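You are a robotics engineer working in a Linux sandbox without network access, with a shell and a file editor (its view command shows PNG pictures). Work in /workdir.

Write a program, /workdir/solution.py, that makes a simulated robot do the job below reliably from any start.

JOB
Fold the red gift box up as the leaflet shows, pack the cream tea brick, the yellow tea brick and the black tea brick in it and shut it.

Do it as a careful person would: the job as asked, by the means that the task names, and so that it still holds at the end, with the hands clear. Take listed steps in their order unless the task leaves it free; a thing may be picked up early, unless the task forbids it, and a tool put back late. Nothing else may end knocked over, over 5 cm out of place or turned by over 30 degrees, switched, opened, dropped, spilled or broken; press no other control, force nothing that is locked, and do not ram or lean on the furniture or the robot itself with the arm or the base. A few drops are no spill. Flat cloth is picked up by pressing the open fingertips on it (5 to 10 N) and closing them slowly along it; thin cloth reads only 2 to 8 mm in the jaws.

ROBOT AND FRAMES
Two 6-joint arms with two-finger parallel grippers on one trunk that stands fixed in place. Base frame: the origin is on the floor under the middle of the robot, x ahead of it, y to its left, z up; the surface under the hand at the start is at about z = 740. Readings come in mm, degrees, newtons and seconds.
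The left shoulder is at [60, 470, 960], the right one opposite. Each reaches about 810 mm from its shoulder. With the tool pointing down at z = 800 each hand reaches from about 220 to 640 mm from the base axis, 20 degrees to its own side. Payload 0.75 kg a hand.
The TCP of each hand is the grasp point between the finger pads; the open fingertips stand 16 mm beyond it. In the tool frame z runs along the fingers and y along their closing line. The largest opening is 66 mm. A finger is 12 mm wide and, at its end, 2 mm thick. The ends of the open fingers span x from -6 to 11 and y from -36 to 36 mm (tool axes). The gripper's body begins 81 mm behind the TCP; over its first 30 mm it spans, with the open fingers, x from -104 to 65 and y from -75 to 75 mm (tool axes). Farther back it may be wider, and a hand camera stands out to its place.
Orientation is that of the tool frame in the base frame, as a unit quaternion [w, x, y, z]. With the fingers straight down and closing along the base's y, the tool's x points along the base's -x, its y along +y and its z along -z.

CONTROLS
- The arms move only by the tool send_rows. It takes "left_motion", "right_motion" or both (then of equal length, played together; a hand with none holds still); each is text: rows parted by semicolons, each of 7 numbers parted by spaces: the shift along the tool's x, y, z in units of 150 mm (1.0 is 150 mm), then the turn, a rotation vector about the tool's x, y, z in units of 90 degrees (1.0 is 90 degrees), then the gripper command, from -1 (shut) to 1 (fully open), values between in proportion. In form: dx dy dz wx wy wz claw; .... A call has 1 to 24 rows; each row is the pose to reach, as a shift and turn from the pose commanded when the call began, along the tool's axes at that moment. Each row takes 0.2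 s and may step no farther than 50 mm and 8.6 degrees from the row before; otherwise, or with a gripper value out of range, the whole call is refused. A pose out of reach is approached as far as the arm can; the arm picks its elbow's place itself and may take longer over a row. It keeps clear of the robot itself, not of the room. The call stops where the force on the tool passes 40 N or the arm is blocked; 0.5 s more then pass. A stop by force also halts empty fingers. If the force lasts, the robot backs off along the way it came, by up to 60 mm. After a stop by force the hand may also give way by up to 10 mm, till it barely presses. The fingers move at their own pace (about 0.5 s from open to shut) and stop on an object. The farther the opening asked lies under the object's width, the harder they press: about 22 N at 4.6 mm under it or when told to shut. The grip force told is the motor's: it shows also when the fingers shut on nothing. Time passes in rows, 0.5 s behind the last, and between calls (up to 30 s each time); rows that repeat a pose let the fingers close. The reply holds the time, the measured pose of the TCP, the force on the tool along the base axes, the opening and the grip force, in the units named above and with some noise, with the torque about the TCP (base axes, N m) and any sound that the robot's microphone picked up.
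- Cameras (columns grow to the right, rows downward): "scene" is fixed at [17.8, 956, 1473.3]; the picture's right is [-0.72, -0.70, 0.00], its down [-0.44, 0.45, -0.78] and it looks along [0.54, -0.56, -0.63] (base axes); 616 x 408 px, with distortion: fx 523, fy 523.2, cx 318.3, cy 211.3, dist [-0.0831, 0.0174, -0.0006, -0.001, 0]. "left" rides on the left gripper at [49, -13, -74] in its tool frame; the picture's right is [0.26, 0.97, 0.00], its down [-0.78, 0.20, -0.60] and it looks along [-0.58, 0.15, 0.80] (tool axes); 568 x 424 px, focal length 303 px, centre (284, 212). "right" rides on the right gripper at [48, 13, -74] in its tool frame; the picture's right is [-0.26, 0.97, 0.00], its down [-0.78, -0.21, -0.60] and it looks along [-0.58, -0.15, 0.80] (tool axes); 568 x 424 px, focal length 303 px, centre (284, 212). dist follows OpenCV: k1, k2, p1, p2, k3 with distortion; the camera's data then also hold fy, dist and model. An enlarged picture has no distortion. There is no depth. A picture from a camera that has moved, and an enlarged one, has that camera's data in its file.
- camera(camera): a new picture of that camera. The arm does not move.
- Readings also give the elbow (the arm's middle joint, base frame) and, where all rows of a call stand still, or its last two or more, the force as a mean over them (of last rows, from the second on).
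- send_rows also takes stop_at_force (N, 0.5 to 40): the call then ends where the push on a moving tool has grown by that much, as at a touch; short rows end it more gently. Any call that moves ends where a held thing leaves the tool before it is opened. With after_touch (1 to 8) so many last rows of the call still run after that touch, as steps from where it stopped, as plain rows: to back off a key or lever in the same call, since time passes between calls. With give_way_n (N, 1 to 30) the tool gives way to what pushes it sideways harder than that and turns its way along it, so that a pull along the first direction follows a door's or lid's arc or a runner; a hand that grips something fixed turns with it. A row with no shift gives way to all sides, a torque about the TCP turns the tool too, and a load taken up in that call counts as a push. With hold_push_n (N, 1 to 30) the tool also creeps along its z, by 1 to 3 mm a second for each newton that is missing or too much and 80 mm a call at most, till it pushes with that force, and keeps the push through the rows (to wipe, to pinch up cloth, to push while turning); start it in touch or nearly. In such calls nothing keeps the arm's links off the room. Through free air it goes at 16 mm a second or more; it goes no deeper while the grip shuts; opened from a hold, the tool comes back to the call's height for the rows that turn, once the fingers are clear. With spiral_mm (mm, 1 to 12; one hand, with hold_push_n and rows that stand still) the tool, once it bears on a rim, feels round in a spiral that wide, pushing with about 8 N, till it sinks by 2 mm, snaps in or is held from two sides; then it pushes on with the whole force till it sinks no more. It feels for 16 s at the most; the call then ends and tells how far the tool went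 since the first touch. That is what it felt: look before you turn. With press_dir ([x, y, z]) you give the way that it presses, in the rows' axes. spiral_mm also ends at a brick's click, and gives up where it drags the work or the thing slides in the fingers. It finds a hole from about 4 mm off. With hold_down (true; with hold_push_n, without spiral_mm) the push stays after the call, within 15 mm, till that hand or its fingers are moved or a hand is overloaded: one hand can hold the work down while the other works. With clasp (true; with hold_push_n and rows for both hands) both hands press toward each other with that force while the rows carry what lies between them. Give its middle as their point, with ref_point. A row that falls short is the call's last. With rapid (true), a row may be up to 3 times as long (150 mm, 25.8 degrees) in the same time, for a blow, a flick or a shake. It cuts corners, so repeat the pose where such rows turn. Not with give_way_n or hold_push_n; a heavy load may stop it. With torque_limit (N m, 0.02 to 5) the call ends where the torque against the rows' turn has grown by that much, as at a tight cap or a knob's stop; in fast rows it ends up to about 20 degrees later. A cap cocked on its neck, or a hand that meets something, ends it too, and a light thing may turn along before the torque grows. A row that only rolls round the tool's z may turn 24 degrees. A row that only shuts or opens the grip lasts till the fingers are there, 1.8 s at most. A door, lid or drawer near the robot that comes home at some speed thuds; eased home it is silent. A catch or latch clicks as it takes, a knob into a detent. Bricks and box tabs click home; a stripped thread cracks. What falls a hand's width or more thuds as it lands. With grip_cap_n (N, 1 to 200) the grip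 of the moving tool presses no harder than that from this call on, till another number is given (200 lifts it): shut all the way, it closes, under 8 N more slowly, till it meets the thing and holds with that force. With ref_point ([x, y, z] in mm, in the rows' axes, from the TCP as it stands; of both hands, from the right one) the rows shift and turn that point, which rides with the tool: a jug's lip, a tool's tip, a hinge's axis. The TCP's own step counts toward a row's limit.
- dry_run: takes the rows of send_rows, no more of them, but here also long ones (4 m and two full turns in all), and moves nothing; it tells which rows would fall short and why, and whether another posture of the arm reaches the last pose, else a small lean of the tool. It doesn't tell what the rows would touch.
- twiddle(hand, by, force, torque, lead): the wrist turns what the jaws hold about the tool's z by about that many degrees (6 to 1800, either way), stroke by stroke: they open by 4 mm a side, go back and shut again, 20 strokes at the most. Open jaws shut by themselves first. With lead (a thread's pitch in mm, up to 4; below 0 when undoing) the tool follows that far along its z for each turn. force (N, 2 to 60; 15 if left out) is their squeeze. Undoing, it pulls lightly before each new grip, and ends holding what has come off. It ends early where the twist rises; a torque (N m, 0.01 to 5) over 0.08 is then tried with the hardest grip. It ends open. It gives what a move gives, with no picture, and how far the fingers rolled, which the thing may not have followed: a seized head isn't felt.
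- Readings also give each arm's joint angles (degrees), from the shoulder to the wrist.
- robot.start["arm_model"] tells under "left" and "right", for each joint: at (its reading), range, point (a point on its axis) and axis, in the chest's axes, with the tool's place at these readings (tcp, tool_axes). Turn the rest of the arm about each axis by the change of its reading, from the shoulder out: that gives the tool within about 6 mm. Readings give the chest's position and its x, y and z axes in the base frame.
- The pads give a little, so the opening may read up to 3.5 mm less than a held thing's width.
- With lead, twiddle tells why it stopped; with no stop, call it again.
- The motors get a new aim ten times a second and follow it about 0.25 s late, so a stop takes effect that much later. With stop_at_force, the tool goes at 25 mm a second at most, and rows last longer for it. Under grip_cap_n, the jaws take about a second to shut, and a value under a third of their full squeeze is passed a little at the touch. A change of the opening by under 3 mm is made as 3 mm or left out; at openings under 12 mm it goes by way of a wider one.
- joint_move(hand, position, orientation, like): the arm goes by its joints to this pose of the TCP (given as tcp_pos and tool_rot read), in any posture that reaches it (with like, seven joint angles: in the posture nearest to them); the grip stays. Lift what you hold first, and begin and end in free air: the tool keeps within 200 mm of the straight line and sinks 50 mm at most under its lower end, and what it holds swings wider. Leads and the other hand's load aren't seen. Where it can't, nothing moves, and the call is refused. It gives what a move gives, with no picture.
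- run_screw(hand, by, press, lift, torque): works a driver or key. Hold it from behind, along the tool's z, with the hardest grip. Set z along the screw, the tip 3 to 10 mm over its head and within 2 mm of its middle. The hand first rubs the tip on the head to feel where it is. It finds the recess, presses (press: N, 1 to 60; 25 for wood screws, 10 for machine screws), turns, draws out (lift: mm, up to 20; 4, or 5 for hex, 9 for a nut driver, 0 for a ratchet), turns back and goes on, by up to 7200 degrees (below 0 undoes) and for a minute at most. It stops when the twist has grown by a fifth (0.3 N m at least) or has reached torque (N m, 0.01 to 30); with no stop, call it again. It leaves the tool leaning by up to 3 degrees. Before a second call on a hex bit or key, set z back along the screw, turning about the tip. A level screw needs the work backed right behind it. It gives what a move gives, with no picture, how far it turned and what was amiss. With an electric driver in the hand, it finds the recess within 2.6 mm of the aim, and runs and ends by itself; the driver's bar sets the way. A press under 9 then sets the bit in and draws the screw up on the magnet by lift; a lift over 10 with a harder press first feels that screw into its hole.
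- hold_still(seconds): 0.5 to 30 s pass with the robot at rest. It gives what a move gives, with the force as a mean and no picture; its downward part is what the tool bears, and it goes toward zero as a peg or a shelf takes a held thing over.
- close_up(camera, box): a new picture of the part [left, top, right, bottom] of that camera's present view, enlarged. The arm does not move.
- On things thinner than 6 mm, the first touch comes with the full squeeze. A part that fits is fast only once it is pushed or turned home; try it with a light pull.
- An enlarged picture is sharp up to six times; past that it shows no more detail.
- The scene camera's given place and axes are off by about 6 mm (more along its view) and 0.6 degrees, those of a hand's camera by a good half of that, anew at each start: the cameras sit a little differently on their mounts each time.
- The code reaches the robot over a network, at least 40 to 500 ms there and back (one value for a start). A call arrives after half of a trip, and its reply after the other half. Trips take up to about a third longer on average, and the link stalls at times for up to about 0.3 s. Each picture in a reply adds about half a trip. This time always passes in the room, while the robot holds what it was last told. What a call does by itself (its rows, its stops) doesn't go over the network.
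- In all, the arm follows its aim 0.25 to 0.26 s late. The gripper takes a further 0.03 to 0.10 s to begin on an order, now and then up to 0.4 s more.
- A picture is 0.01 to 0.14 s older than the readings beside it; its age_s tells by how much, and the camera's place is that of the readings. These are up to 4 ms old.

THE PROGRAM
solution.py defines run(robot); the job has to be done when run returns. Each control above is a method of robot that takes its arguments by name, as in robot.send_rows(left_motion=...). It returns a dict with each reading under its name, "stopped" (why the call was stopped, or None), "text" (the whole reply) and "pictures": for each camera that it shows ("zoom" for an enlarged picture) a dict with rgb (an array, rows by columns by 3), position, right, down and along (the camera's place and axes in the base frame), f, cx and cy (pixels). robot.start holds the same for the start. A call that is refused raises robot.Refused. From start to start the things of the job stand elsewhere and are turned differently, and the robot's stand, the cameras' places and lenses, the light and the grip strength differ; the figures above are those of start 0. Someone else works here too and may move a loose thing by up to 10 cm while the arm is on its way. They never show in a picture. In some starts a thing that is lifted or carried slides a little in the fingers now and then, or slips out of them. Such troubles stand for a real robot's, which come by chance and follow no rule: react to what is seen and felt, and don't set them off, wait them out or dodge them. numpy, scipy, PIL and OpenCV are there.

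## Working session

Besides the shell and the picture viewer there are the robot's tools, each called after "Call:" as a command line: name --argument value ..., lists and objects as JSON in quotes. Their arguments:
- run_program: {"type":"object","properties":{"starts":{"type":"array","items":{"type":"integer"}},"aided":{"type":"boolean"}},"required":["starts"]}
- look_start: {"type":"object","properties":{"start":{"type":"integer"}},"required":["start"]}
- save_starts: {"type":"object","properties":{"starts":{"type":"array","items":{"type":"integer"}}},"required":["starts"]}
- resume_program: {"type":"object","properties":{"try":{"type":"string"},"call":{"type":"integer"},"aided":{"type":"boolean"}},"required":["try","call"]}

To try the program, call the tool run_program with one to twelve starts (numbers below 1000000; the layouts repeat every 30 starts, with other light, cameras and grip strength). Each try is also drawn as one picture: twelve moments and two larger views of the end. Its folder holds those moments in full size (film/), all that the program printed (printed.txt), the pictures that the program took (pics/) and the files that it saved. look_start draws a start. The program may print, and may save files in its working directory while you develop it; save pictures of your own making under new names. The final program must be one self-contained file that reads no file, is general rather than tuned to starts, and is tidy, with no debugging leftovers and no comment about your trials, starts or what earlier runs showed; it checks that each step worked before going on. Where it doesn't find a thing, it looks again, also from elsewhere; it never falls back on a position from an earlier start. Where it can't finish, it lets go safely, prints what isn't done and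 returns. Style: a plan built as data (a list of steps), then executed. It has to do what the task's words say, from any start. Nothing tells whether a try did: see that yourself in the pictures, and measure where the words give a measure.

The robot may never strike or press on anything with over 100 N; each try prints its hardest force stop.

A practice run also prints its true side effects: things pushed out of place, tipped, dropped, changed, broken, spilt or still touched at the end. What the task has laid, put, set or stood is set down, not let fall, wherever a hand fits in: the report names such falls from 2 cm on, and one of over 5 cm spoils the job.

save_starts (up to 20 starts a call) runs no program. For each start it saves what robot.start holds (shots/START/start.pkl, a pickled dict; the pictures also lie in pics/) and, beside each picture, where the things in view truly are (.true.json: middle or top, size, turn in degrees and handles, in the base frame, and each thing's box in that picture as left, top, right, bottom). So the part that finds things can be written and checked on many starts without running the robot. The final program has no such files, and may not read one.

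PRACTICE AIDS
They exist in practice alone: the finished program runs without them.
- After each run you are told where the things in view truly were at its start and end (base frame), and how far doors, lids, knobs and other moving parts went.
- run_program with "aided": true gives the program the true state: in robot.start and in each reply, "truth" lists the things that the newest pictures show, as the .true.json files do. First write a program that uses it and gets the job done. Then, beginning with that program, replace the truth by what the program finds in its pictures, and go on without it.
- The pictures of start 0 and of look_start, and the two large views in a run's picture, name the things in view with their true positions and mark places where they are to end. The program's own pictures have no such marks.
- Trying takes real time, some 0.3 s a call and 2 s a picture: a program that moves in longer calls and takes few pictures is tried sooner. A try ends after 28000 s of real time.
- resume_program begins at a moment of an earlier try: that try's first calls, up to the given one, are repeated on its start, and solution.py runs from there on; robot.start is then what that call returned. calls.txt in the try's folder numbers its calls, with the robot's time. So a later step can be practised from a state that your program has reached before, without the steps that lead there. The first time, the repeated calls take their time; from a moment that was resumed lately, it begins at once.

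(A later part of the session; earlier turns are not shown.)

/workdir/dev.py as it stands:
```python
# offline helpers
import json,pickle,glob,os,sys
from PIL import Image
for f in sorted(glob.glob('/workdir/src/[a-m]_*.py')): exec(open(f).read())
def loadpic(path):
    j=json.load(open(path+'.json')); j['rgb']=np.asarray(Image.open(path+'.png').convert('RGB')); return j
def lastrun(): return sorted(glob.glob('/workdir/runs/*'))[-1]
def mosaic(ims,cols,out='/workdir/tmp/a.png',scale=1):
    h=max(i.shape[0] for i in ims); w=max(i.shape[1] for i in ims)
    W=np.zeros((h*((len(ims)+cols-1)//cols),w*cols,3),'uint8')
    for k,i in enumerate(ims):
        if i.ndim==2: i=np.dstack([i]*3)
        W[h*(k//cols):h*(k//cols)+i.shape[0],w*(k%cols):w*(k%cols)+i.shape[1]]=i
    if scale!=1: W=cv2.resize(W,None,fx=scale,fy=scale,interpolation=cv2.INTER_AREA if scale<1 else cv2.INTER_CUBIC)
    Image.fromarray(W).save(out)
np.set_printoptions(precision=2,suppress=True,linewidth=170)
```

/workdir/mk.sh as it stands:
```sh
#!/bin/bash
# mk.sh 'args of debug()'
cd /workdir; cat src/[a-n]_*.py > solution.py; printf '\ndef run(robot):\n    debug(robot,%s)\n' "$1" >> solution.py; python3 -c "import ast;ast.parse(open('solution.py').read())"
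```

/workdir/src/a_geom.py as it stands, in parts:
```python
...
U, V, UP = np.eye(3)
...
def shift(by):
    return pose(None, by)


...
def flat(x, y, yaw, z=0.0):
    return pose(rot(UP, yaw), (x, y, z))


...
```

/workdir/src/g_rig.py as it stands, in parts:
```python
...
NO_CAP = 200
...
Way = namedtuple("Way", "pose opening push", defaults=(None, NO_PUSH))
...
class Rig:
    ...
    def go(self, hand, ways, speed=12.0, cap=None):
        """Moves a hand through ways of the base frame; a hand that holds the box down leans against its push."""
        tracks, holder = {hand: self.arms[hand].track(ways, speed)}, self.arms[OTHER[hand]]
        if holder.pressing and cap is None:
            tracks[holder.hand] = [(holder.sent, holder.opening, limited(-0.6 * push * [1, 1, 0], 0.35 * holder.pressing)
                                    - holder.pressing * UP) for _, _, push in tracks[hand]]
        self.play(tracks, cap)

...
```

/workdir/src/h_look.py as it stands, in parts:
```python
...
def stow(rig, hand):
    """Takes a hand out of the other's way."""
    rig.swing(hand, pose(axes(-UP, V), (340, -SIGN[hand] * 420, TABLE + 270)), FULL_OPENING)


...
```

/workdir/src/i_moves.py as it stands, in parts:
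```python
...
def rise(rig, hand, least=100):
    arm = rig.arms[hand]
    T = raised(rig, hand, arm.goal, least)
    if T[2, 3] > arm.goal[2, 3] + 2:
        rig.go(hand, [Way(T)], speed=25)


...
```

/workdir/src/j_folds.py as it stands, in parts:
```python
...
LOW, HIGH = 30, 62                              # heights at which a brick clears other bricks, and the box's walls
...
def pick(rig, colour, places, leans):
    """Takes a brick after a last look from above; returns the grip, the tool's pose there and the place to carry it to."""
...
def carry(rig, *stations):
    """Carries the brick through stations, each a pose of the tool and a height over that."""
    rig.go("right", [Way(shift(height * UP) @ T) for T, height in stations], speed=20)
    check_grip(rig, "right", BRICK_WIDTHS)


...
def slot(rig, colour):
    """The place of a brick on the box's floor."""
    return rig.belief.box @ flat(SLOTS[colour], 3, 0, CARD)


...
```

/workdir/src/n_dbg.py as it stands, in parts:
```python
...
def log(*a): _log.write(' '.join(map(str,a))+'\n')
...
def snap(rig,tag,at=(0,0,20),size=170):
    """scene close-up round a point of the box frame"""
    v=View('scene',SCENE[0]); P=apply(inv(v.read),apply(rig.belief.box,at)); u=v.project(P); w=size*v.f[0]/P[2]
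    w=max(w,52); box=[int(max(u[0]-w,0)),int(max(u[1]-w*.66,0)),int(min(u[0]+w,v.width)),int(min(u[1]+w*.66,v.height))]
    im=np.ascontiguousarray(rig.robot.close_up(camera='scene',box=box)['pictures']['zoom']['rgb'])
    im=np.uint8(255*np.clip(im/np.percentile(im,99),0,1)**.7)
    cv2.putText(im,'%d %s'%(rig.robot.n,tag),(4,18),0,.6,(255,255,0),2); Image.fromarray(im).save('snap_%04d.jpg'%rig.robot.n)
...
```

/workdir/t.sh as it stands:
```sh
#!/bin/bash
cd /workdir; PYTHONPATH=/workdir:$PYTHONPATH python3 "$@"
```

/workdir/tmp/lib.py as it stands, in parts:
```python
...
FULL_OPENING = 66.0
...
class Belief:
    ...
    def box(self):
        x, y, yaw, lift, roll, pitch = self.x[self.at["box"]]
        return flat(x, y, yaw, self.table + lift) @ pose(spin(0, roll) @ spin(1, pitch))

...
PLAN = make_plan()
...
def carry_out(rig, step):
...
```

```bash
cd /workdir && grep -v "allows\|stow" runs/128_start1003/trace.txt | cut -c1-150 | sed -n 110,135p; cat > tmp/sn.py <<'EOF'
from dev import *
fs=sorted(glob.glob('/workdir/runs/%s/snap_*.jpg'%sys.argv[1].replace('.','_start')))
mosaic([np.asarray(Image.open(f)) for f in fs],2,scale=.8)
EOF
./t.sh tmp/sn.py 128.1003
```

```text
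1069 1748s send<pick<move_brick r[-2 -36 29] lag[-2 0 -0] w54.4 F[3 4 4 0] | 
1070 1749s send<pick<move_brick r[-2 -37 27] lag[-1 1 2] w43.6 F[5 6 6 13] | 
1071 1750s send<carry<convey r[-3 -37 87] lag[-1 1 4] w43.4 F[-2 -3 -7 13] | y=-72
1072 1752s send<carry<convey r[-1 2 68] lag[1 1 3] w43.4 F[13 11 -6 12] | 
1073 1752s grip_as_seen<convey<move_brick | 
   spot yellow [404. -68.] err [-3.2  1.9 -3.8] -1 tilt 1(3)
1074 1752s take_of_box<look<convey | 
   look r 70/84 [0.1 1.3 0.4] d0.005
1075 1754s send<carry<convey r[0 3 66] lag[1 2 2] w43.4 F[-11 -9 2 13] | 
1076 1756s send<lower<move_brick r[2 1 7] lag[-1 4 2] w43.4 F[-7 -7 7 13] | x=407
1077 1757s send<let_loose<move_brick r[3 1 6] lag[-2 3 3] w51.5 F[-9 -8 4 0] | y=-71
1078 1759s send<let_loose<move_brick r[1 3 61] lag[0 2 3] w66.1 F[-2 -1 -8 0] | 
1079 1759s spot<let_loose<move_brick | 
   spot yellow [407. -71.] err [-3.3  0.8 -0.6] 1 tilt 0(0)
1080 1761s send<rise<let_loose r[ 1 3 206] lag[0 2 3] w66.1 F[-1 -1 -6 0] | 
1081 1761s snap<spill<<lambda> | 
== 25 pack the black brick
1084 1764s send<swing<travel r[-76 -206 208] lag[-1 0 1] w66.1 F[9 6 0 0] | 
1085 1767s send<travel<pick r[-77 -207 51] lag[-1 1 0] w66.1 F[3 2 5 0] | 
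1086 1767s spot<pick<move_brick | 
   spot black [ 334. -276.] err [-2.5  3.  -0.7] 0 tilt 0(0)
1087 1769s send<pick<move_brick r[-76 -205 23] lag[-1 1 1] w54.0 F[3 1 5 0] | 
1088 1770s send<pick<move_brick r[-75 -205 5] lag[-2 0 1] w54.0 F[4 1 4 0] | 
1089 1771s send<pick<move_brick r[-76 -205 4] lag[-1 0 2] w43.4 F[0 0 5 13] | 
1090 1774s send<carry<convey r[ 52 -124 68] lag[0 2 3] w43.4 F[-2 -2 -8 13] | 
1091 1774s grip_as_seen<convey<move_brick | 
```

View /workdir/tmp/a.png

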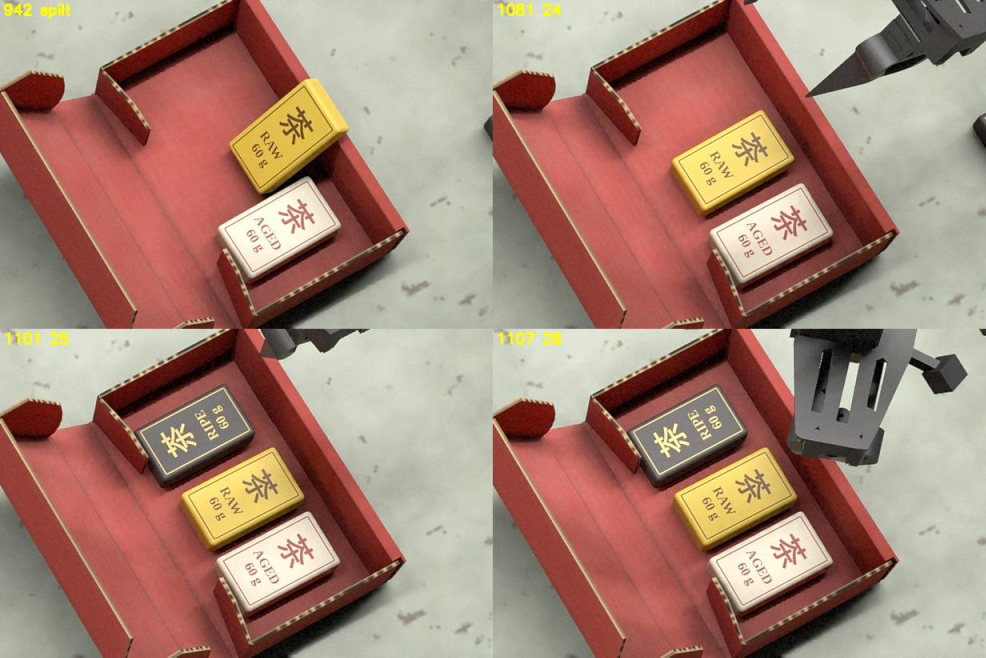

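```bash
cd /workdir && cat > src/m_exp.py <<'EOF'
def spill(rig,cases):
  for colour,u,v,z,yaw in cases:
    grip,here,place=pick(rig,colour,lambda o:[slot(rig,colour)],(0,))
    T=rig.belief.box@flat(u,v,yaw,z)@grip
    carry(rig,(here,HIGH),(T,HIGH-z),(T,0))
    rig.go("right",[Way(T,FULL_OPENING)]*3,cap=NO_CAP); rig.bricks.clear(); rig.misses.clear()
    rig.go("right",[Way(shift(60*UP)@T)]); rise(rig,"right"); stow(rig,'right'); snap(rig,'spilt %s'%[u,v,z],(0,-30,20),150)
    log('spilt',u,v,z,[(b['centre'],b['yaw'],b['tilt']) for b in rig.robot.bricks])
    for k in (24,):
        rig.robot.tr.write('== %d %s\n'%(k,PLAN[k].what)); ok=carry_out(rig,PLAN[k])
        log(k,ok,rig.robot.n,rig.robot.clock,[(b['centre'],b['yaw'],b['tilt']) for b in rig.robot.bricks])
    if not ok: break
EOF
./mk.sh 'ck=("127.1003",928),stop=24,tries=2,after=lambda rig:spill(rig,[("yellow",0,-90,62,0),("yellow",-25,0,24,0),("yellow",0,-45,62,0),("yellow",0,-75,62,0),("yellow",0,-52,62,0),("yellow",0,-68,62,0)])'
```

```text
(no output)
```

Call:
resume_program --try "127_start1003" --call 928 --aided true

```text
start 1003: the program ran to its end; ended at 3356 s after 997 calls; force stops 0; side effects: none; picture: runs/129_start1003/film.png
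truly, at the start (base frame, mm): red gift box middle [295.0, 214.0, 741.0], turned 11.0 degrees; tea brick middle [382.0, -250.0, 749.0], turned -97.0 degrees; red gift box inside top [295.0, 216.0, 743.0], turned 11.0 degrees; tea brick middle [337.0, -158.0, 749.0], turned -96.0 degrees; tea brick middle [402.0, 14.0, 749.0], turned 14.0 degrees; red gift box right side middle [417.0, 238.0, 741.0], turned to 0.0 degrees (shut 90.0, open 0.0); red gift box right front ear middle [433.0, 152.0, 741.0], turned to -0.0 degrees (shut 90.0, open 0.0); red gift box front wall middle [311.0, 132.0, 741.0], turned to -0.0 degrees (shut 90.0, open 0.0); red gift box wall top middle [316.0, 106.0, 741.0], turned to -0.0 degrees (shut 90.0, open 0.0); red gift box right back ear middle [401.0, 320.0, 741.0], turned to 0.0 degrees (shut 90.0, open 0.0); red gift box back wall middle [280.0, 297.0, 741.0], turned to -0.0 degrees (shut 90.0, open 0.0); red gift box inner wall middle [321.0, 81.0, 741.0], turned to -0.0 degrees (shut 90.0, open 0.0); red gift box right lid wing middle [376.0, 399.0, 741.0], turned to 0.0 degrees (shut 90.0, open 0.0); red gift box left side middle [173.0, 191.0, 741.0], turned to 0.0 degrees (shut 90.0, open 0.0); red gift box lid middle [265.0, 375.0, 741.0], turned to -0.0 degrees (shut 90.0, open 0.0); red gift box left front ear middle [190.0, 106.0, 741.0], turned to -0.0 degrees (shut 90.0, open 0.0)
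truly, at the end (base frame, mm): red gift box middle [403.0, -75.0, 741.0], turned -1.0 degrees; tea brick middle [340.0, -74.0, 752.0], turned -178.0 degrees; red gift box inside top [403.0, -74.0, 743.0], turned -1.0 degrees; tea brick middle [403.0, -51.0, 752.0], turned 179.0 degrees; tea brick middle [340.0, -302.0, 749.0], turned -7.0 degrees; red gift box wall top middle [402.0, -134.0, 787.0], turned to 88.5 degrees (shut 90.0, open 0.0); red gift box left lid wing middle [307.0, 57.0, 818.0], turned to 90.2 degrees (shut 90.0, open 0.0); red gift box lid flap middle [405.0, 102.0, 862.0], turned to 56.2 degrees (shut 90.0, open 0.0); red gift box left back ear middle [327.0, -21.0, 764.0], turned to 100.6 degrees (shut 90.0, open 0.0); red gift box left side middle [302.0, -74.0, 764.0], turned to 90.9 degrees (shut 90.0, open 0.0); red gift box lid middle [404.0, 65.0, 804.0], turned to 14.2 degrees (shut 90.0, open 0.0); red gift box inner wall middle [402.0, -130.0, 765.0], turned to 90.6 degrees (shut 90.0, open 0.0); red gift box front wall middle [402.0, -137.0, 764.0], turned to 89.4 degrees (shut 90.0, open 0.0); red gift box back wall middle [404.0, 6.0, 753.0], turned to 30.4 degrees (shut 90.0, open 0.0); red gift box right back ear middle [479.0, -23.0, 764.0], turned to 100.6 degrees (shut 90.0, open 0.0); red gift box right lid wing middle [500.0, 54.0, 818.0], turned to 93.5 degrees (shut 90.0, open 0.0)
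truly, parts that move: red gift box right side turns from 90 (shut) to 0 (open) degrees: 0 at the start, 0 to 90.9 on the way, 90.9 at the end; red gift box right front ear turns from 90 (shut) to 0 (open) degrees: -0 at the start, -0 to -0 on the way, -0 at the end; red gift box front wall turns from 90 (shut) to 0 (open) degrees: -0 at the start, -0 to 89.4 on the way, 89.4 at the end; red gift box wall top turns from 90 (shut) to 0 (open) degrees: -0 at the start, -0 to 88.5 on the way, 88.5 at the end; red gift box right back ear turns from 90 (shut) to 0 (open) degrees: 0 at the start, 0 to 100.6 on the way, 100.6 at the end; red gift box back wall turns from 90 (shut) to 0 (open) degrees: -0 at the start, -0 to 36.4 on the way, 30.4 at the end; red gift box inner wall turns from 90 (shut) to 0 (open) degrees: -0 at the start, -0 to 90.7 on the way, 90.6 at the end; red gift box right lid wing turns from 90 (shut) to 0 (open) degrees: 0 at the start, 0 to 93.5 on the way, 93.5 at the end
pack the yellow brick: the box is not as it was last seen
pack the yellow brick: the yellow brick is nowhere in sight
pack the yellow brick: the yellow brick is nowhere in sight
```

```bash
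cd /workdir; cat runs/129_start1003/log.txt | cut -c1-250; cat > tmp/sn.py <<'EOF'
from dev import *
fs=sorted(glob.glob('/workdir/runs/%s/snap_*.jpg'%sys.argv[1].replace('.','_start')))
mosaic([np.asarray(Image.open(f)) for f in fs],3,scale=.7)
EOF
./t.sh tmp/sn.py 129.1003
```

```text
spilt 0 -90 62 [([356.0, -70.0, 752.0], -177.0, 0), ([409.0, -165.0, 772.0], -178.0, 41), ([336.0, -279.0, 749.0], 0.0, 0)]
24 True 1080 1760.6 [([350.0, -70.0, 752.0], -177.0, 0), ([408.0, -70.0, 752.0], -178.0, 0), ([336.0, -279.0, 749.0], 0.0, 0)]
spilt -25 0 24 [([350.0, -70.0, 752.0], -177.0, 0), ([397.0, -73.0, 752.0], -175.0, 0), ([336.0, -279.0, 749.0], 0.0, 0)]
!! pack the yellow brick: the box is not as it was last seen
24 True 1309 2075.7 [([340.0, -74.0, 752.0], -177.0, 0), ([403.0, -74.0, 752.0], 180.0, 0), ([340.0, -302.0, 749.0], -7.0, 0)]
spilt 0 -45 62 [([340.0, -74.0, 752.0], -177.0, 0), ([403.0, -111.0, 778.0], 179.0, 51), ([340.0, -302.0, 749.0], -7.0, 0)]
24 True 1461 2302.4 [([340.0, -74.0, 752.0], -178.0, 0), ([404.0, -74.0, 752.0], 180.0, 0), ([340.0, -302.0, 749.0], -7.0, 0)]
spilt 0 -75 62 [([340.0, -74.0, 752.0], -178.0, 0), ([403.0, -170.0, 772.0], 179.0, 41), ([340.0, -302.0, 749.0], -7.0, 0)]
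24 True 1613 2530.3 [([340.0, -74.0, 752.0], -178.0, 0), ([401.0, -73.0, 752.0], 180.0, 0), ([340.0, -302.0, 749.0], -7.0, 0)]
spilt 0 -52 62 [([340.0, -74.0, 752.0], -178.0, 0), ([403.0, -51.0, 752.0], 179.0, 180), ([340.0, -302.0, 749.0], -7.0, 0)]
!! pack the yellow brick: the yellow brick is nowhere in sight
!! pack the yellow brick: the yellow brick is nowhere in sight
24 False 1925 3356.3 [([340.0, -74.0, 752.0], -178.0, 0), ([403.0, -51.0, 752.0], 179.0, 180), ([340.0, -302.0, 749.0], -7.0, 0)]
```

View /workdir/tmp/a.png

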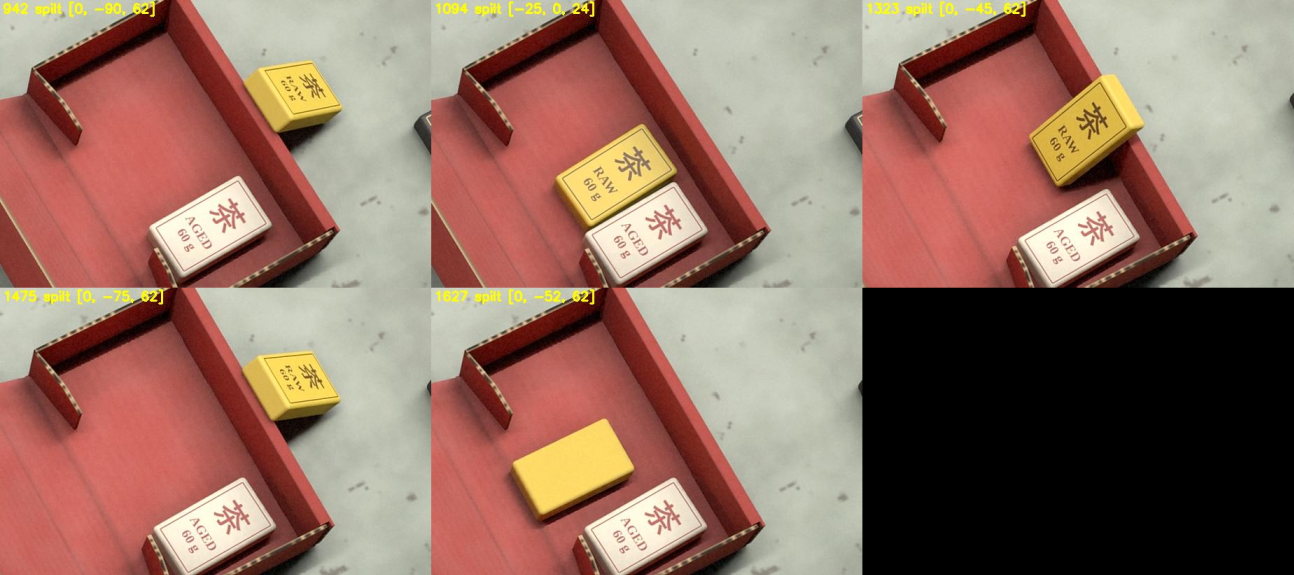

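```bash
cd /workdir && awk '$1>=1094 && $1<=1309 || /spot /{if($1>=1094&&$1<=1309)on=1; if(on)print} $1==1309{exit}' runs/129_start1003/trace.txt | grep -v "allows\|stow\|take_of_box" | cut -c1-150 | head -120; grep -n "def draw_near" -A32 src/i_moves.py
```

```text
1094 1782s snap<spill<<lambda> | 
1097 1786s send<swing<face r[-40 -95 208] lag[-1 1 2] w66.1 F[-11 -11 -5 0] | 
1098 1786s spot<look_over<find_brick | 
   spot yellow [395. -70.] err [-2.   2.5 -3.7] -1 tilt 0(0); cream [347. -68.] err [-3.   2.  -3.7] 2 tilt 0(0)
1101 1789s send<swing<face r[-40 -93 209] lag[-2 -1 1] w66.1 F[-8 -9 -3 0] | 
1102 1789s spot<look_over<find_brick | 
   spot yellow [396. -71.] err [-1.5  2.  -3.7] -1 tilt 0(0); cream [348. -68.] err [-2.5  2.  -3.7] 2 tilt 0(0)
1105 1794s send<swing<face r[60 -56 214] lag[1 0 2] w66.1 F[-20 -15 -6 0] | 
1106 1794s spot<look_over<find_brick | 
   spot 
1109 1800s send<swing<face r[-57 -224 210] lag[0 0 -0] w66.1 F[11 7 2 0] | 
1110 1800s spot<look_over<find_brick | 
   spot black [ 334. -278.] err [-2.5  1.5 -0.7] 0 tilt 0(0)
1115 1807s send<swing<travel r[-11 -4 208] lag[1 2 1] w0.0 F[-11 -14 -4 26] | 
1116 1810s send<travel<draw_near r[-10 -2 30] lag[0 0 0] w0.0 F[3 3 4 26] | 
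1117 1811s send<draw_near<drag_brick r[-10 -2 20] lag[0 0 -2] w0.0 F[-8 -11 12 26] | 
1118 1813s send<draw_near<drag_brick r[45 0 20] lag[5 -4 -0] w0.0 F[-17 -11 17 26] | x=462 y=-66
1119 1814s send<withdraw<draw_near r[47 -6 57] lag[1 0 3] w0.0 F[-2 -2 -6 26] | 
1120 1816s send<rise<draw_near r[48 -7 207] lag[0 1 2] w0.0 F[-18 -18 -6 25] | 
1123 1820s send<swing<face r[-40 -93 209] lag[-1 0 1] w66.1 F[12 11 2 0] | 
1124 1820s spot<look_over<find_brick | 
   spot cream [403. -65.] err [-2.   2.  -3.7] -1 tilt 0(0); yellow [452. -68.] err [-1.5  2.  -3.7] -1 tilt 0(0)
1127 1823s send<swing<face r[-40 -94 208] lag[-1 0 2] w66.1 F[10 10 2 0] | 
1128 1823s spot<look_over<find_brick | 
   spot cream [403. -64.] err [-2.   2.5 -3.7] 0 tilt 0(0); yellow [452. -68.] err [-1.5  2.5 -3.7] -1 tilt 0(0)
1131 1828s send<swing<face r[60 -57 215] lag[1 1 2] w66.1 F[-19 -15 -7 0] | 
1132 1828s spot<look_over<find_brick | 
   spot yellow [451. -68.] err [-2.   2.5 -3.7] -1 tilt 0(0); cream [402. -64.] err [-2.5  2.5 -3.7] -1 tilt 0(0)
1135 1834s send<swing<face r[-57 -224 208] lag[-1 0 1] w66.1 F[10 8 3 0] | 
1136 1834s spot<look_over<find_brick | 
   spot black [ 334. -277.] err [-2.5  2.  -0.7] 0 tilt 0(0)
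1141 1842s send<swing<travel r[45 -1 208] lag[0 1 0] w0.0 F[-19 -18 -7 26] | 
1142 1845s send<travel<draw_near r[45 -1 30] lag[1 0 -0] w0.0 F[2 2 4 25] | 
1143 1846s send<draw_near<drag_brick r[44 -2 20] lag[2 2 -2] w0.0 F[-3 -5 13 26] | x=463
1144 1849s send<draw_near<drag_brick r[-18 -102 20] lag[0 -1 -0] w0.0 F[11 12 6 26] | x=412 y=-157 yaw=3
1145 1850s send<withdraw<draw_near r[-18 -106 58] lag[-1 1 2] w0.0 F[-1 -2 -7 26] | 
1146 1852s send<rise<draw_near r[-19 -106 206] lag[0 2 2] w0.0 F[-1 -1 -7 25] | 
1149 1854s send<swing<face r[-41 -94 208] lag[-1 0 2] w65.7 F[-11 -10 -4 0] | 
1150 1854s spot<look_over<find_brick | 
   spot cream [ 348. -157.] err [-2.5  2.  -3.7] 0 tilt 0(0); yellow [ 394. -170.] err [-1.   1.  -3.7] -1 tilt 0(0)
1153 1858s send<swing<face r[-41 -93 209] lag[-1 0 1] w65.7 F[-8 -9 -3 0] | 
1154 1858s spot<look_over<find_brick | 
   spot cream [ 348. -157.] err [-2.5  2.  -3.7] 0 tilt 0(0); yellow [ 394. -170.] err [-1.   1.  -3.7] -1 tilt 0(0)
1157 1863s send<swing<face r[61 -57 215] lag[0 0 2] w65.7 F[-19 -15 -7 0] | 
1158 1863s spot<look_over<find_brick | 
   spot 
1161 1869s send<swing<face r[-57 -224 209] lag[0 0 1] w65.7 F[11 7 3 0] | 
1162 1869s spot<look_over<find_brick | 
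   spot black [ 334. -277.] err [-2.5  2.  -0.7] 0 tilt 0(0)
1167 1875s send<swing<travel r[-14 -101 209] lag[0 0 0] w0.0 F[-9 -9 -2 24] | 
1168 1878s send<travel<draw_near r[-15 -100 30] lag[0 0 0] w0.0 F[4 3 4 24] | 
1169 1879s send<draw_near<drag_brick r[-15 -101 20] lag[0 0 -3] w0.0 F[0 1 13 23] | 
1170 1881s send<draw_near<drag_brick r[ 23 -140 20] lag[4 -5 0] w0.0 F[-14 -1 16 23] | x=451 y=-194
1171 1882s send<withdraw<draw_near r[ 24 -147 58] lag[0 1 2] w0.0 F[-3 -1 -6 24] | y=-198 yaw=2
1172 1884s send<rise<draw_near r[ 25 -148 206] lag[-1 1 3] w0.0 F[-2 -1 -7 24] | 
1175 1886s send<swing<face r[-41 -94 208] lag[-1 0 2] w66.1 F[-11 -12 -5 0] | 
1176 1886s spot<look_over<find_brick | 
   spot cream [ 386. -198.] err [-1.5  1.  -3.7] 0 tilt 0(0); yellow [ 433. -211.] err [-1.   1.  -3.7] -1 tilt 0(0)
1179 1890s send<swing<face r[-41 -93 209] lag[-1 0 1] w66.1 F[-8 -9 -2 0] | 
1180 1890s spot<look_over<find_brick | 
   spot cream [ 386. -198.] err [-1.5  1.  -3.7] 0 tilt 0(0); yellow [ 433. -211.] err [-1.   1.  -3.7] -1 tilt 0(0)
1183 1895s send<swing<face r[59 -57 215] lag[2 0 1] w66.1 F[-18 -15 -6 0] | 
1184 1895s spot<look_over<find_brick | 
   spot 
1187 1901s send<swing<face r[-56 -223 210] lag[-1 -1 0] w66.1 F[11 7 2 0] | 
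1188 1901s spot<look_over<find_brick | 
   spot black [ 338. -300.] err [-2.5  1.5 -0.7] 0 tilt 0(0); cream [ 386. -198.] err [-1.5  1.  -3.7] 0 tilt 0(0); yellow [ 433. -211.] err [-1.   1.
1193 1907s send<swing<travel r[ 22 -144 208] lag[1 1 1] w0.0 F[-11 -10 -4 26] | 
1194 1910s send<travel<draw_near r[ 24 -142 30] lag[0 -2 -0] w0.0 F[3 2 3 26] | 
1195 1911s send<draw_near<drag_brick r[ 22 -142 20] lag[1 -1 -2] w0.0 F[3 1 16 26] | 
1196 1913s send<draw_near<drag_brick r[ 78 -127 20] lag[4 -2 -0] w0.0 F[-19 -9 19 26] | 
1197 1914s send<withdraw<draw_near r[ 79 -127 58] lag[0 -1 2] w0.0 F[-1 -1 -6 25] | 
1198 1916s send<rise<draw_near r[ 78 -128 208] lag[2 0 1] w0.0 F[-2 -2 -7 26] | 
1201 1919s send<swing<face r[-39 -94 209] lag[-2 0 1] w65.7 F[12 11 1 0] | 
1202 1919s spot<look_over<find_brick | 
   spot cream [ 386. -198.] err [-3.5  1.  -3.7] 0 tilt 0(0); yellow [ 488. -194.] err [-2.5  0.5 -3.7] 0 tilt 0(0)
1205 1922s send<swing<face r[-40 -94 209] lag[-1 0 1] w65.7 F[11 9 0 0] | 
1206 1922s spot<look_over<find_brick | 
   spot cream [ 386. -198.] err [-2.5  1.  -3.7] 0 tilt 0(0); yellow [ 488. -194.] err [-1.5  0.5 -3.7] 0 tilt 0(0)
1209 1928s send<swing<face r[61 -56 215] lag[0 -1 1] w65.7 F[-19 -15 -7 0] | 
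1210 1928s spot<look_over<find_brick | 
   spot yellow [ 488. -194.] err [-2.   0.5 -3.7] 0 tilt 0(0)
1213 1934s send<swing<face r[-57 -225 208] lag[-1 1 2] w65.7 F[10 7 2 0] | 
1214 1934s spot<look_over<find_brick | 
   spot black [ 337. -300.] err [-3.   1.5 -0.7] 0 tilt 0(0); cream [ 386. -198.] err [-2.5  1.5 -3.7] -1 tilt 0(0); yellow [ 488. -194.] err [-2.   1
1217 1941s send<swing<travel r[ 56 -144 211] lag[23 16 -3] w65.7 F[-14 -8 -5 0] | 
1218 1942s send<swing<travel r[ 78 -128 207] lag[1 0 2] w65.7 F[-17 -10 -5 0] | 
1219 1944s send<travel<pick r[ 79 -126 51] lag[0 -2 0] w65.7 F[4 2 4 0] | 
1220 1944s spot<pick<move_brick | 
   spot yellow [ 487. -195.] err [-3.4 -0.1 -3.7] 0 tilt 0(0); cream [ 384. -199.] err [-5.  -0.1 -3.7] 1 tilt 0(0)
1221 1946s send<pick<move_brick r[ 77 -125 25] lag[0 -4 -1] w53.5 F[3 3 4 0] | 
1222 1947s send<pick<move_brick r[ 76 -126 6] lag[1 -3 0] w53.5 F[3 2 4 0] | 
1223 1949s send<pick<move_brick r[ 77 -127 5] lag[0 -2 1] w43.4 F[3 2 5 12] | 
1224 1951s send<carry<convey r[ -1 -122 68] lag[1 0 3] w43.4 F[-1 -1 -9 12] | 
1225 1951s grip_as_seen<convey<move_brick | 
   spot yellow [ 407. -190.] err [-2.7  2.5 -0.8] -0 tilt 3(1)
1226 1954s send<carry<convey r[-1 1 69] lag[1 2 2] w43.4 F[-12 -14 -1 12] | back=22 lid=14
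1227 1954s grip_as_seen<convey<move_brick | 
   spot yellow [404. -67.] err [-2.7  2.4  0.4] -0 tilt 3(1)
1229 1957s send<carry<move_brick r[ 78 -129 81] lag[-1 0 2] w43.4 F[10 7 -4 12] | back=30
1230 1959s send<lower<move_brick r[ 78 -130 5] lag[-1 1 1] w43.4 F[4 2 5 12] | 
1231 1960s send<let_loose<move_brick r[ 78 -131 3] lag[-1 2 3] w51.5 F[4 1 2 0] | 
1232 1962s send<let_loose<move_brick r[ 77 -130 58] lag[0 2 3] w65.9 F[-2 -2 -7 0] | 
1233 1962s spot<let_loose<move_brick | 
   spot yellow [ 487. -199.] err [-3.1 -0.6 -3.7] -1 tilt 0(0)
1234 1964s send<rise<let_loose r[ 77 -131 207] lag[1 2 2] w65.9 F[-1 -2 -7 0] | 
1235 1965s send<loosen<let_go r[ 77 -131 208] lag[0 2 1] w65.9 F[-1 -1 -6 0] | 
1236 1966s send<loosen<let_go l[-54 492 258] lag[1 -2 -3] w66.1 F[-1 0 0 0] | 
1239 1974s send<swing<face l[-36 127 223] lag[1 -2 1] w66.1 F[-9 12 -3 0] | 
1242 1977s send<swing<face l[-110 239 284] lag[0 0 2] w66.1 F[ 7 -10 4 0] | 
1246 1983s send<swing<face r[-43 -27 222] lag[0 2 2] w65.9 F[-12 -13 -6 0] | 
1249 1986s send<swing<face r[-128 -129 285] lag[-1 -1 1] w65.9 F[7 8 4 0] | 
1252 1996s send<swing<travel r[-122 4 222] lag[21 -4 -29] w25.9 F[-8 -7 -5 0] | 
1253 1998s send<swing<travel r[-102 0 191] lag[1 0 2] w25.9 F[-10 -9 -4 0] | 
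1254 2000s send<travel<approach r[-100 0 61] lag[-1 0 -0] w25.9 F[3 2 4 0] | 
1256 2002s send<pinch_edge<pull r[-101 0 26] lag[0 0 1] w25.9 F[3 3 3 0] | 
1257 2003s send<pinch<pinch_edge r[-100 0 26] lag[-1 0 1] w1.8 F[4 3 10 32] | 
1258 2006s send<pull<bring r[-143 129 26] lag[-2 2 3] w1.8 F[-7 -13 4 33] | x=403 y=-75 yaw=-1
1259 2008s send<release<pull r[-100 -1 25] lag[-1 1 3] w17.8 F[-6 -10 3 0] | 
1260 2009s send<withdraw<release r[-100 -1 65] lag[0 1 3] w17.8 F[-1 -3 -7 0] | 
321:def draw_near(rig, point, by):
322-    """Drags a thing that no grip reaches by a point of its top, whose height is felt first."""
323-    for hand in sorted(HANDS, key=lambda name: np.linalg.norm(point - rig.arms[name].chain.shoulder)):
324-        stow(rig, OTHER[hand])
325-        rise(rig, hand)
326-        for ways in drags(rig.arms[hand], point, by)[:40]:
327-            if can_travel(rig, hand, ways):
328-                travel(rig, hand, ways[0])
329-                rig.go(hand, ways[1:2], speed=5)
330-                level = np.clip(rig.arms[hand].tip[2] - point[2], -2, 10)
331-                rig.go(hand, [moved(way, level * UP) for way in ways[2:]])
332-                withdraw(rig, hand)
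333-                return rise(rig, hand)
334-    raise Trouble(f"no hand reaches {np.round(point)}")
```

```bash
cd /workdir && cat src/i_moves.py
```

```text
# ---------------------------------------------------------------- handling the box

HALF_TURN = about(TIP, UP, 180)
HAND_CORNERS = np.vstack(HAND_BLOCKS)
# The table and the robot's stand; and the table's far side, with a carton to the right and the leaflet to the left.
KEEP_OUT = np.array([[(-900, -900, 0), (900, 900, TABLE)], [(-900, -900, 0), (180, 900, TABLE + 95)]])
FAR_SIDE = np.array([[(622, -900, 0), (900, -35, TABLE + 150)], [(610, 140, 0), (900, 900, TABLE + 265)],
                     [(565, 260, 0), (900, 900, TABLE + 265)]])
TRUNK = np.array([[(-900, -900, 0), (175, 900, TABLE + 195)]])      # the robot keeps the hand's rail and camera out of it
HUB = np.array([372.0, 5.0, 0.0])               # the blank's middle goes here to be turned, short of the table's far side
NEAREST = 280.0                                 # a hand that reaches down to the table keeps this far from the robot

# Where closed fingertips press the box down; the hand leans toward a heading and is rolled about its axis.
Hold = namedtuple("Hold", "spot toward lean roll force")


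def leaning(toward, lean, roll=0.0):
    """Axes of a hand that leans toward a heading; with no roll its fingers close along that heading."""
    return rot(heading(toward + 90), lean) @ axes(-UP, heading(toward + roll))


def tip_at(R, point, opening=0.0):
    """The pose with the fingertip on the tool's +y side at a point."""
    return pose(R, point - R @ (TIP + opening / 2 * V))


def straddle(toward, lean, point, opening, push=NO_PUSH):
    """A leaning hand with its lower fingertip at a point."""
    return Way(tip_at(leaning(toward, lean), point, opening), opening, np.array(push, float))


def on_panel(name, angles, point):
    """Where a point of the flat blank comes to lie, kept off the table, and the way that its panel folds there."""
    T = panel_poses(angles)[name]
    return np.maximum(apply(T, point), [-np.inf, -np.inf, 1.5]), T[:3, 2]


def moved(way, by):
    return way._replace(pose=shift(by) @ way.pose)


def backed(way, by):
    return Way(way.pose @ shift(-by * UP), way.opening)


def space(T, free=0.0):
    """How far the hand's body keeps from the table, the robot itself and the far side, which is free up to some x."""
    corners, far_side = apply(T, HAND_CORNERS)[:, None], np.maximum(FAR_SIDE, (free, -900, 0))
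    return min(np.maximum(boxes[:, 0] - points, points - boxes[:, 1]).max(2).min()
               for points, boxes in ((corners, KEEP_OUT), (corners[:16], TRUNK), (corners, far_side)))


def easiest_first(options):
    """The second parts of pairs whose first part is their effort."""
    return [option for _, option in sorted(options, key=lambda pair: pair[0])]


def handy(rig, hand, ways):
    """These ways of the box frame or the same with the tool half turned, whichever suits the joints and the room."""
    arm = rig.arms[hand]

    def ease(option):
        poses = [rig.belief.box @ way.pose for way in option]
        rolls = [arm.chain.inverse(T)[0][5] for T in poses]
        return min(20, *map(arm.room, poses), *map(space, poses)) - np.abs(rolls).max() / 20 - 50 * (np.ptp(rolls) > 270)

    return max((ways, [way._replace(pose=way.pose @ HALF_TURN) for way in ways]), key=ease)


def within_reach(arm, T, room):
    """A pose, leaning toward the shoulder as far as the joints need to have this much room."""
    for _ in range(10):
        if arm.room(T) > room:
            break
        T = about(apply(T, TIP), np.cross(UP, arm.chain.shoulder - T[:3, 3]), 2) @ T
    return T


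def raised(rig, hand, T, least=100):
    """A pose lifted clear of the box."""
    level = rig.belief.table + max(np.vstack(outlines(rig.belief.angles))[:, 2].max() + 55, least)
    return within_reach(rig.arms[hand], shift(max(level - apply(T, TIP)[2], 0) * UP) @ T, 3)


def rise(rig, hand, least=100):
    arm = rig.arms[hand]
    T = raised(rig, hand, arm.goal, least)
    if T[2, 3] > arm.goal[2, 3] + 2:
        rig.go(hand, [Way(T)], speed=25)


def travel(rig, hand, way):
    """Up, over the box and down to a way of the base frame."""
    rise(rig, hand)
    rig.swing(hand, raised(rig, hand, way.pose), way.opening)
    rig.go(hand, [Way(way.pose)], speed=18)


def can_travel(rig, hand, ways):
    return rig.allows(hand, [ways[0]._replace(pose=raised(rig, hand, ways[0].pose))] + ways)


def approach(rig, hand, way):
    """Goes to a way of the box frame that is just short of the work, and looks."""
    travel(rig, hand, placed(rig.belief.box, [way])[0])
    look(rig, hand)


def withdraw(rig, hand, by=40):
    """Backs off along the fingers."""
    arm = rig.arms[hand]
    arm.pressing = 0.0
    rig.go(hand, [Way(within_reach(arm, arm.goal @ shift(-by * UP), -1))], speed=16)


def hold(rig, hand, how):
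    """Presses the box to the table; the force reading, friction and all, is kept well under the robot's limit."""
    arm, way = rig.arms[hand], Way(tip_at(leaning(how.toward, how.lean, how.roll), how.spot), 0)
    approach(rig, hand, moved(way, 14 * UP))
    rig.work(hand, [way._replace(push=-share * how.force * UP) for share in (0.35, 0.7)])
    arm.pressing = float(np.clip(0.7 * how.force + 0.8 * (30 - arm.force), 10, how.force))


def short_of(rig, hand, way):
    """From where the fingertips are to where a way of the box frame wants them."""
    return apply(way.pose, TIP) - apply(inv(rig.belief.box), rig.arms[hand].tip)


def slide_in(rig, hand, start, end, above=1.6):
    """Feels for the table with a fingertip, then slides that just above it, where it cannot dig in; returns its level.

    The joints' friction lifts or lowers the tip as it sets out, which is made good over the first few mm.
    """
    rig.work(hand, [start._replace(push=-3 * UP)])
    level, more = np.clip(-short_of(rig, hand, start)[2], -2.5, 2.5), 0.0
    start, run = moved(Way(start.pose), (level + above) * UP), (end.pose - start.pose)[:3, 3]
    for stage in ([0, 3], [6.5], [np.inf]):
        ways = [moved(start, limited(run, mm)) for mm in stage]
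        rig.work(hand, [moved(way, more * UP) for way in ways], speed=6)
        more = np.clip(more + 0.7 * short_of(rig, hand, ways[-1])[2], -2.4, 1.8)
    return level


def pinch(rig, hand, way, widths, cap=NO_CAP):
    """Shuts the fingers at a way of the box frame and checks what they hold."""
    rig.work(hand, [way._replace(opening=0)] * 2, cap=cap)
    check_grip(rig, hand, widths)


def check_grip(rig, hand, widths):
    if not widths[0] < rig.arms[hand].width < widths[1]:
        raise Trouble(f"the {hand} hand does not hold what it should (opening {rig.arms[hand].width:.0f} mm)")


def release(rig, hand, opening):
    rig.go(hand, [Way(rig.arms[hand].goal, opening)] * 2, cap=NO_CAP)
    withdraw(rig, hand)


def follow(rig, hand, ways, chunk=3, within=3.0, tries=2, extra=NO_PUSH):
    """Follows ways of the box frame against a load: what the fingertips lag behind is added to the push."""
    arm, ways = rig.arms[hand], placed(rig.belief.box, ways)
    for first in range(0, len(ways), chunk):
        part = ways[first:first + chunk]
        for _ in range(tries):
            pushed = [way._replace(push=limited(way.push + extra, 22)) for way in part]
            rig.go(hand, pushed)
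            lag = apply(part[-1].pose, TIP) - arm.tip
            extra = pushed[-1].push - part[-1].push + 0.7 * arm.stiffness() @ lag
            if np.linalg.norm(lag) < within:
                break
            part = part[-1:]
    return extra


WALL_WIDTHS, EAR_WIDTHS, EAR_OPENING = (0.6, 9), (36, 40), 40.15


def edge_grip(angles, name, v):
    """Fingers over the top edge of a raised side or ear."""
    s = np.sign(PANELS[name].pivot[0])
    return panel_poses(angles)[name] @ tip_at(axes(-s * U, UP), np.array([s * 127.2, v, MID]))


def pinch_edge(rig, hand, grip):
    approach(rig, hand, Way(shift(34 * UP) @ grip, 26))
    rig.work(hand, [Way(grip)])
    pinch(rig, hand, Way(grip), WALL_WIDTHS)


def ear_grip(side, lean):
    """Fingertips on the table at both edges of a flat back ear."""
    return tip_at(leaning(90, lean, 90), np.array([SIGN[side] * 124.2, 78, 5 * abs(np.sin(np.radians(lean)))]))


def tipped(grip, tilt, out):
    """A grip on an ear, with the hand leaning outward about its outer fingertip and shifted outward."""
    tip = apply(grip, TIP)
    s = np.sign(tip[0])
    return shift(s * out * U) @ about(tip + s * EAR_OPENING / 2 * U, s * V, tilt) @ grip


def pinch_ear(rig, hand, grip):
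    """The outer fingertip nudges the ear's edge, which puts the inner one over the slit beside the ear; that is then tipped in.

    Returns the height at which the table was felt.
    """
    def way(tilt, out, up=0.0, push=0.0):
        return Way(shift(up * UP) @ tipped(grip, tilt, out), None, -push * UP)

    asked = EAR_OPENING
    approach(rig, hand, way(7, 11, 20)._replace(opening=asked + 8))
    for _ in range(6):
        rig.work(hand, [way(7, 11, 8)._replace(opening=asked + more) for more in (8, 8, 0, 0)], cap=NO_CAP)
        miss = EAR_OPENING - rig.arms[hand].width
        if abs(miss) < 0.6:
            break
        asked += 0.6 * miss
    level = slide_in(rig, hand, way(7, 11), way(7, -4), 0.8)
    out = -6.5 - min(abs(short_of(rig, hand, way(7, -4))[0]), 4)
    rig.work(hand, [way(tilt, out + tilt / 3, level + tilt / 10, 4 * (tilt < 1)) for tilt in (7, 5.5, 4, 3, 2, 1, 0, -0.5)])
    pinch(rig, hand, way(0, out, level, 3), EAR_WIDTHS, cap=18)
    rig.belief.nudge_box(-short_of(rig, hand, Way(grip))[0] * U)
    return level


def on_hub(yaw, level):
    """The blank on the hub, or so far beyond it that a hand still gets at the nearer back ear."""
    box = flat(*HUB[:2], yaw, level) @ shift(-MIDDLE)
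    return shift(max(NEAREST + 8 - min((box @ ear_grip(side, 0))[0, 3] for side in HANDS), 0) * U) @ box


def box_path(start, goal):
    """Poses in small steps from start to goal; a large turn is made on the hub."""
    turn = wrap(yaw_of(goal) - yaw_of(start))
    turns = np.linspace(0, turn, int(abs(turn) / 4) + 2) if abs(turn) > 20 else []
    path = [start]
    for station in [on_hub(yaw_of(start) + part, goal[2, 3]) for part in turns] + [goal]:
        count = pieces(path[-1], station, 12, 4)
        path += [blend(path[-1], station, s) for s in np.arange(1, count + 1) / count]
    return path


def handles(angles):
    """Grips to move the box by, the upright ones first: a side's wall once it stands, else its flat back ear."""
    for lean in (0, 12, -12, 22, -22) if angles["back"] < 15 else (0, -12, -22):
        for side in HANDS:
            stands = angles[side + " side"] > 60
            wall = edge_grip(angles, side + " side", 0)
            grip = about(apply(wall, TIP), -U, lean) @ wall if stands else ear_grip(side, lean)
            if stands or angles[side + " side"] < 20:
                yield from ((stands, T) for T in (grip, grip @ HALF_TURN))


def range_of(arm, path, grip, stands):
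    """Through how many poses of the box's path an arm can keep this grip."""
    roll, first = None, path[0] @ tipped(grip, 7, 11)
    if not stands and (arm.room(shift(20 * UP) @ first) < 2 or space(first) < 5):
        return 0
    for k, box in enumerate(path):
        T = box @ grip
        was, roll = roll, arm.chain.inverse(T)[0][5]
        if arm.room(T) < 4 or T[0, 3] < NEAREST - 20 * stands or space(T) < 15 or was is not None and abs(roll - was) > 90:
            return k
    return len(path)


def is_at(box, place, mm=15, degrees=5):
    away = np.linalg.norm(apply(box, MIDDLE)[:2] - apply(place, MIDDLE)[:2])
    return away < mm and abs(wrap(yaw_of(box) - yaw_of(place))) < degrees


def pull(rig, hand, stands, grip, path):
    """Takes the box by a grip and slides it along a path."""
    stow(rig, OTHER[hand])
    (pinch_edge if stands else pinch_ear)(rig, hand, grip)
    path, lift = [rig.belief.box] + path[1:], shift((3 if stands else 7) * UP)
    rig.go(hand, [Way(lift @ box @ grip) for box in path] + [Way(shift(UP) @ path[-1] @ grip)], speed=16)
    rig.belief.set_box(path[-1], 3, 2)
    release(rig, hand, rig.arms[hand].width + (16 if stands else 4))
    rise(rig, hand)


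def bring(rig, place):
    """Slides and turns the box to a place, in as many pulls as the arms' reach calls for; a grip that failed counts less."""
    belief = rig.belief
    for _ in range(8):
        if is_at(belief.box, place):
            return
        path = box_path(belief.box, shift(belief.table * UP) @ place)
        grips = [(hand, stands, grip) for stands, grip in handles(belief.angles) for hand in HANDS]
        ranges = [range_of(rig.arms[hand], path, grip, stands) for hand, stands, grip in grips] or [0]
        best = max(range(len(ranges)), key=lambda k: ranges[k] * 0.7 ** rig.misses[k])
        to_hub = (on_hub(yaw_of(belief.box), belief.table) - belief.box)[:3, 3]
        if ranges[best] < min(4 if np.linalg.norm(to_hub) < 30 else 12, len(path)):
            draw_near(rig, apply(belief.box, MID * UP), limited(to_hub, 130))
        else:
            rig.misses[best] += 1
            pull(rig, *grips[best], path[:ranges[best]])
        rig.misses.clear()
        survey(rig)
    raise Trouble("the box does not come to its place")


def drags(arm, point, by):
    """Ways for closed fingertips to press on a point and drag it along, the easiest first."""
    options = []
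    for veer, lean, roll in product(range(0, 360, 30), range(4, 61, 7), range(0, 360, 45)):
        T = tip_at(leaning(bearing(arm.chain.shoulder - point) + veer, lean, roll), point)
        poses = [shift(step) @ T for step in (20 * UP, 0 * UP, by)]
        room, clear = min(map(arm.room, poses)), min(space(T, point[0] + 25) for T in poses)
        if room > 0 and clear > 5:
            ways = [Way(shift(12 * UP) @ T, 0), Way(T, 0, -4 * UP), Way(T, 0, -15 * UP),
                    Way(shift(by) @ T, 0, -15 * UP + 6 * unit(by))]
            options.append((lean / 20 + abs(arm.chain.inverse(T)[0][5]) / 180 - min(room, 6) - min(clear, 40) / 8, ways))
    return easiest_first(options)


def draw_near(rig, point, by):
    """Drags a thing that no grip reaches by a point of its top, whose height is felt first."""
    for hand in sorted(HANDS, key=lambda name: np.linalg.norm(point - rig.arms[name].chain.shoulder)):
        stow(rig, OTHER[hand])
        rise(rig, hand)
        for ways in drags(rig.arms[hand], point, by)[:40]:
            if can_travel(rig, hand, ways):
                travel(rig, hand, ways[0])
                rig.go(hand, ways[1:2], speed=5)
                level = np.clip(rig.arms[hand].tip[2] - point[2], -2, 10)
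                rig.go(hand, [moved(way, level * UP) for way in ways[2:]])
                withdraw(rig, hand)
                return rise(rig, hand)
    raise Trouble(f"no hand reaches {np.round(point)}")
```

```bash
cd /workdir && for r in runs/1[0-2][0-9]_start*; do [ -f $r/printed.txt ] && grep -H "brick" $r/printed.txt | grep -v "Not done" ; done | sed 's/runs\///; s/\/printed.txt//' | cut -c1-150 | uniq -c | head -60; ls -d runs/1[0-2][0-9]_start* | wc -l; grep -n "def part" -A12 src/j_folds.py;  grep -n "def raise_back" -A30 src/j_folds.py
```

```text
      1 105_start27:lay the first brick aside: the right hand does not hold what it should (opening 0 mm)
      5 105_start27:lay the first brick aside: a hand fell short of its pose
      2 106_start27:lay the third brick aside: a hand fell short of its pose
      1 112_start46:lay the first brick aside: the right hand does not hold what it should (opening 0 mm)
      1 112_start46:pack the cream brick: the right hand does not hold what it should (opening 0 mm)
      1 112_start46:pack the yellow brick: the right hand does not hold what it should (opening 0 mm)
      1 112_start48:lay the first brick aside: the right hand does not hold what it should (opening 0 mm)
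      1 114_start14:lay the first brick aside: the right hand does not hold what it should (opening 0 mm)
      1 115_start41:lay the third brick aside: stopped in row 12 (left hand): the force on the tool passed its limit at 40 N (the readings are from after the 
      2 120_start84:lay the first brick aside: the right hand does not hold what it should (opening 0 mm)
      1 121_start36:lay the second brick aside: the right hand does not hold what it should (opening 0 mm)
      1 121_start40:lay the third brick aside: the right hand does not hold what it should (opening 0 mm)
      1 121_start40:pack the black brick: the right hand does not hold what it should (opening 0 mm)
      1 121_start49:pack the yellow brick: the right hand does not hold what it should (opening 0 mm)
      1 126_start70:lay the third brick aside: the right hand does not hold what it should (opening 0 mm)
      6 126_start73:pack the yellow brick: the yellow brick is nowhere in sight
      2 127_start1033:pack the black brick: the right hand does not hold what it should (opening 0 mm)
      1 129_start1003:pack the yellow brick: the box is not as it was last seen
      2 129_start1003:pack the yellow brick: the yellow brick is nowhere in sight
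94
11:def part(rig, hand):
12-    """Ends a piece of work: the holding hand lets go and both rise."""
13-    if rig.arms[OTHER[hand]].pressing:
14-        withdraw(rig, OTHER[hand], 60)
15-    for name in (hand, OTHER[hand]):
16-        rise(rig, name)
17-
18-
19-def gape(angles, name, point):
20-    return on_panel(name, angles, point)[0][2]
21-
22-
23-def start_side(rig, side):
248:def raise_back(rig, holder):
249-    """Lifts the lid by its far end till the back wall stands; both creases then keep a part of their bend."""
250-    back, lid = max(rig.belief.angles["back"], 0), rig.belief.angles["lid"]
251-    ways = [hook_way(angle, lid + min((angle - back) / 2, 12), np.interp(angle, [0, 40], [42, 50]),
252-                     np.interp(angle, [back, 60], [103, 92]))
253-            for angle in np.linspace(back, 90, 14)]
254-    ways += [hook_way(90, angle, 50, np.interp(angle, [20, 50], [92, 84])) for angle in np.linspace(25, 52, 5)]
255-    ways = handy(rig, "left", ways)
256-    hold(rig, "right", holder)
257-    low = moved(ways[0], -min(apply(ways[0].pose, TIP)[2] - 23, 5) * UP)
258-    approach(rig, "left", Way(shift(40 * V + 25 * UP) @ low.pose, 64))
259-    rig.work("left", [Way(shift(40 * V) @ low.pose)])
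260-    rig.work("left", [Way(low.pose)], speed=7)
261-    rig.belief.expect({"back": 40, "lid": 22}, 8)
262-    rig.work("left", ways + [Way(way.pose) for way in ways[:3:-1]])
263-    withdraw(rig, "left", 75)
264-    part(rig, "left")
265-
266-
267-def vee_way(back, lid, push=NO_PUSH):
268-    """The upper fingertip is on the lid; once the back wall stands, the lower one is behind it."""
269-    radius = np.interp(back + lid, [60, 110, 130], [85, 62, 52])
270-    point, _ = on_panel("lid", {"back": back, "lid": lid}, (5, 106.5 + radius, -1.5))
271-    lean = 50 if back + lid < 125 else np.degrees(np.arccos(np.clip((64.5 - point[1]) / FULL_OPENING, 0.64, 0.93)))
272-    return Way(tip_at(leaning(90, lean), point, -FULL_OPENING), FULL_OPENING, np.array(push, float))
273-
274-
275-def pusher_way(lid, flap, push, off=0.0):
276-    """Closed fingertips on the outside of the lid's flap."""
277-    radius = np.interp(lid, [70, 77], [26, 20])
278-    point, normal = on_panel("flap", {"back": 90, "lid": lid, "flap": flap}, (0, 219.5 + radius, -1.5 - off))
```

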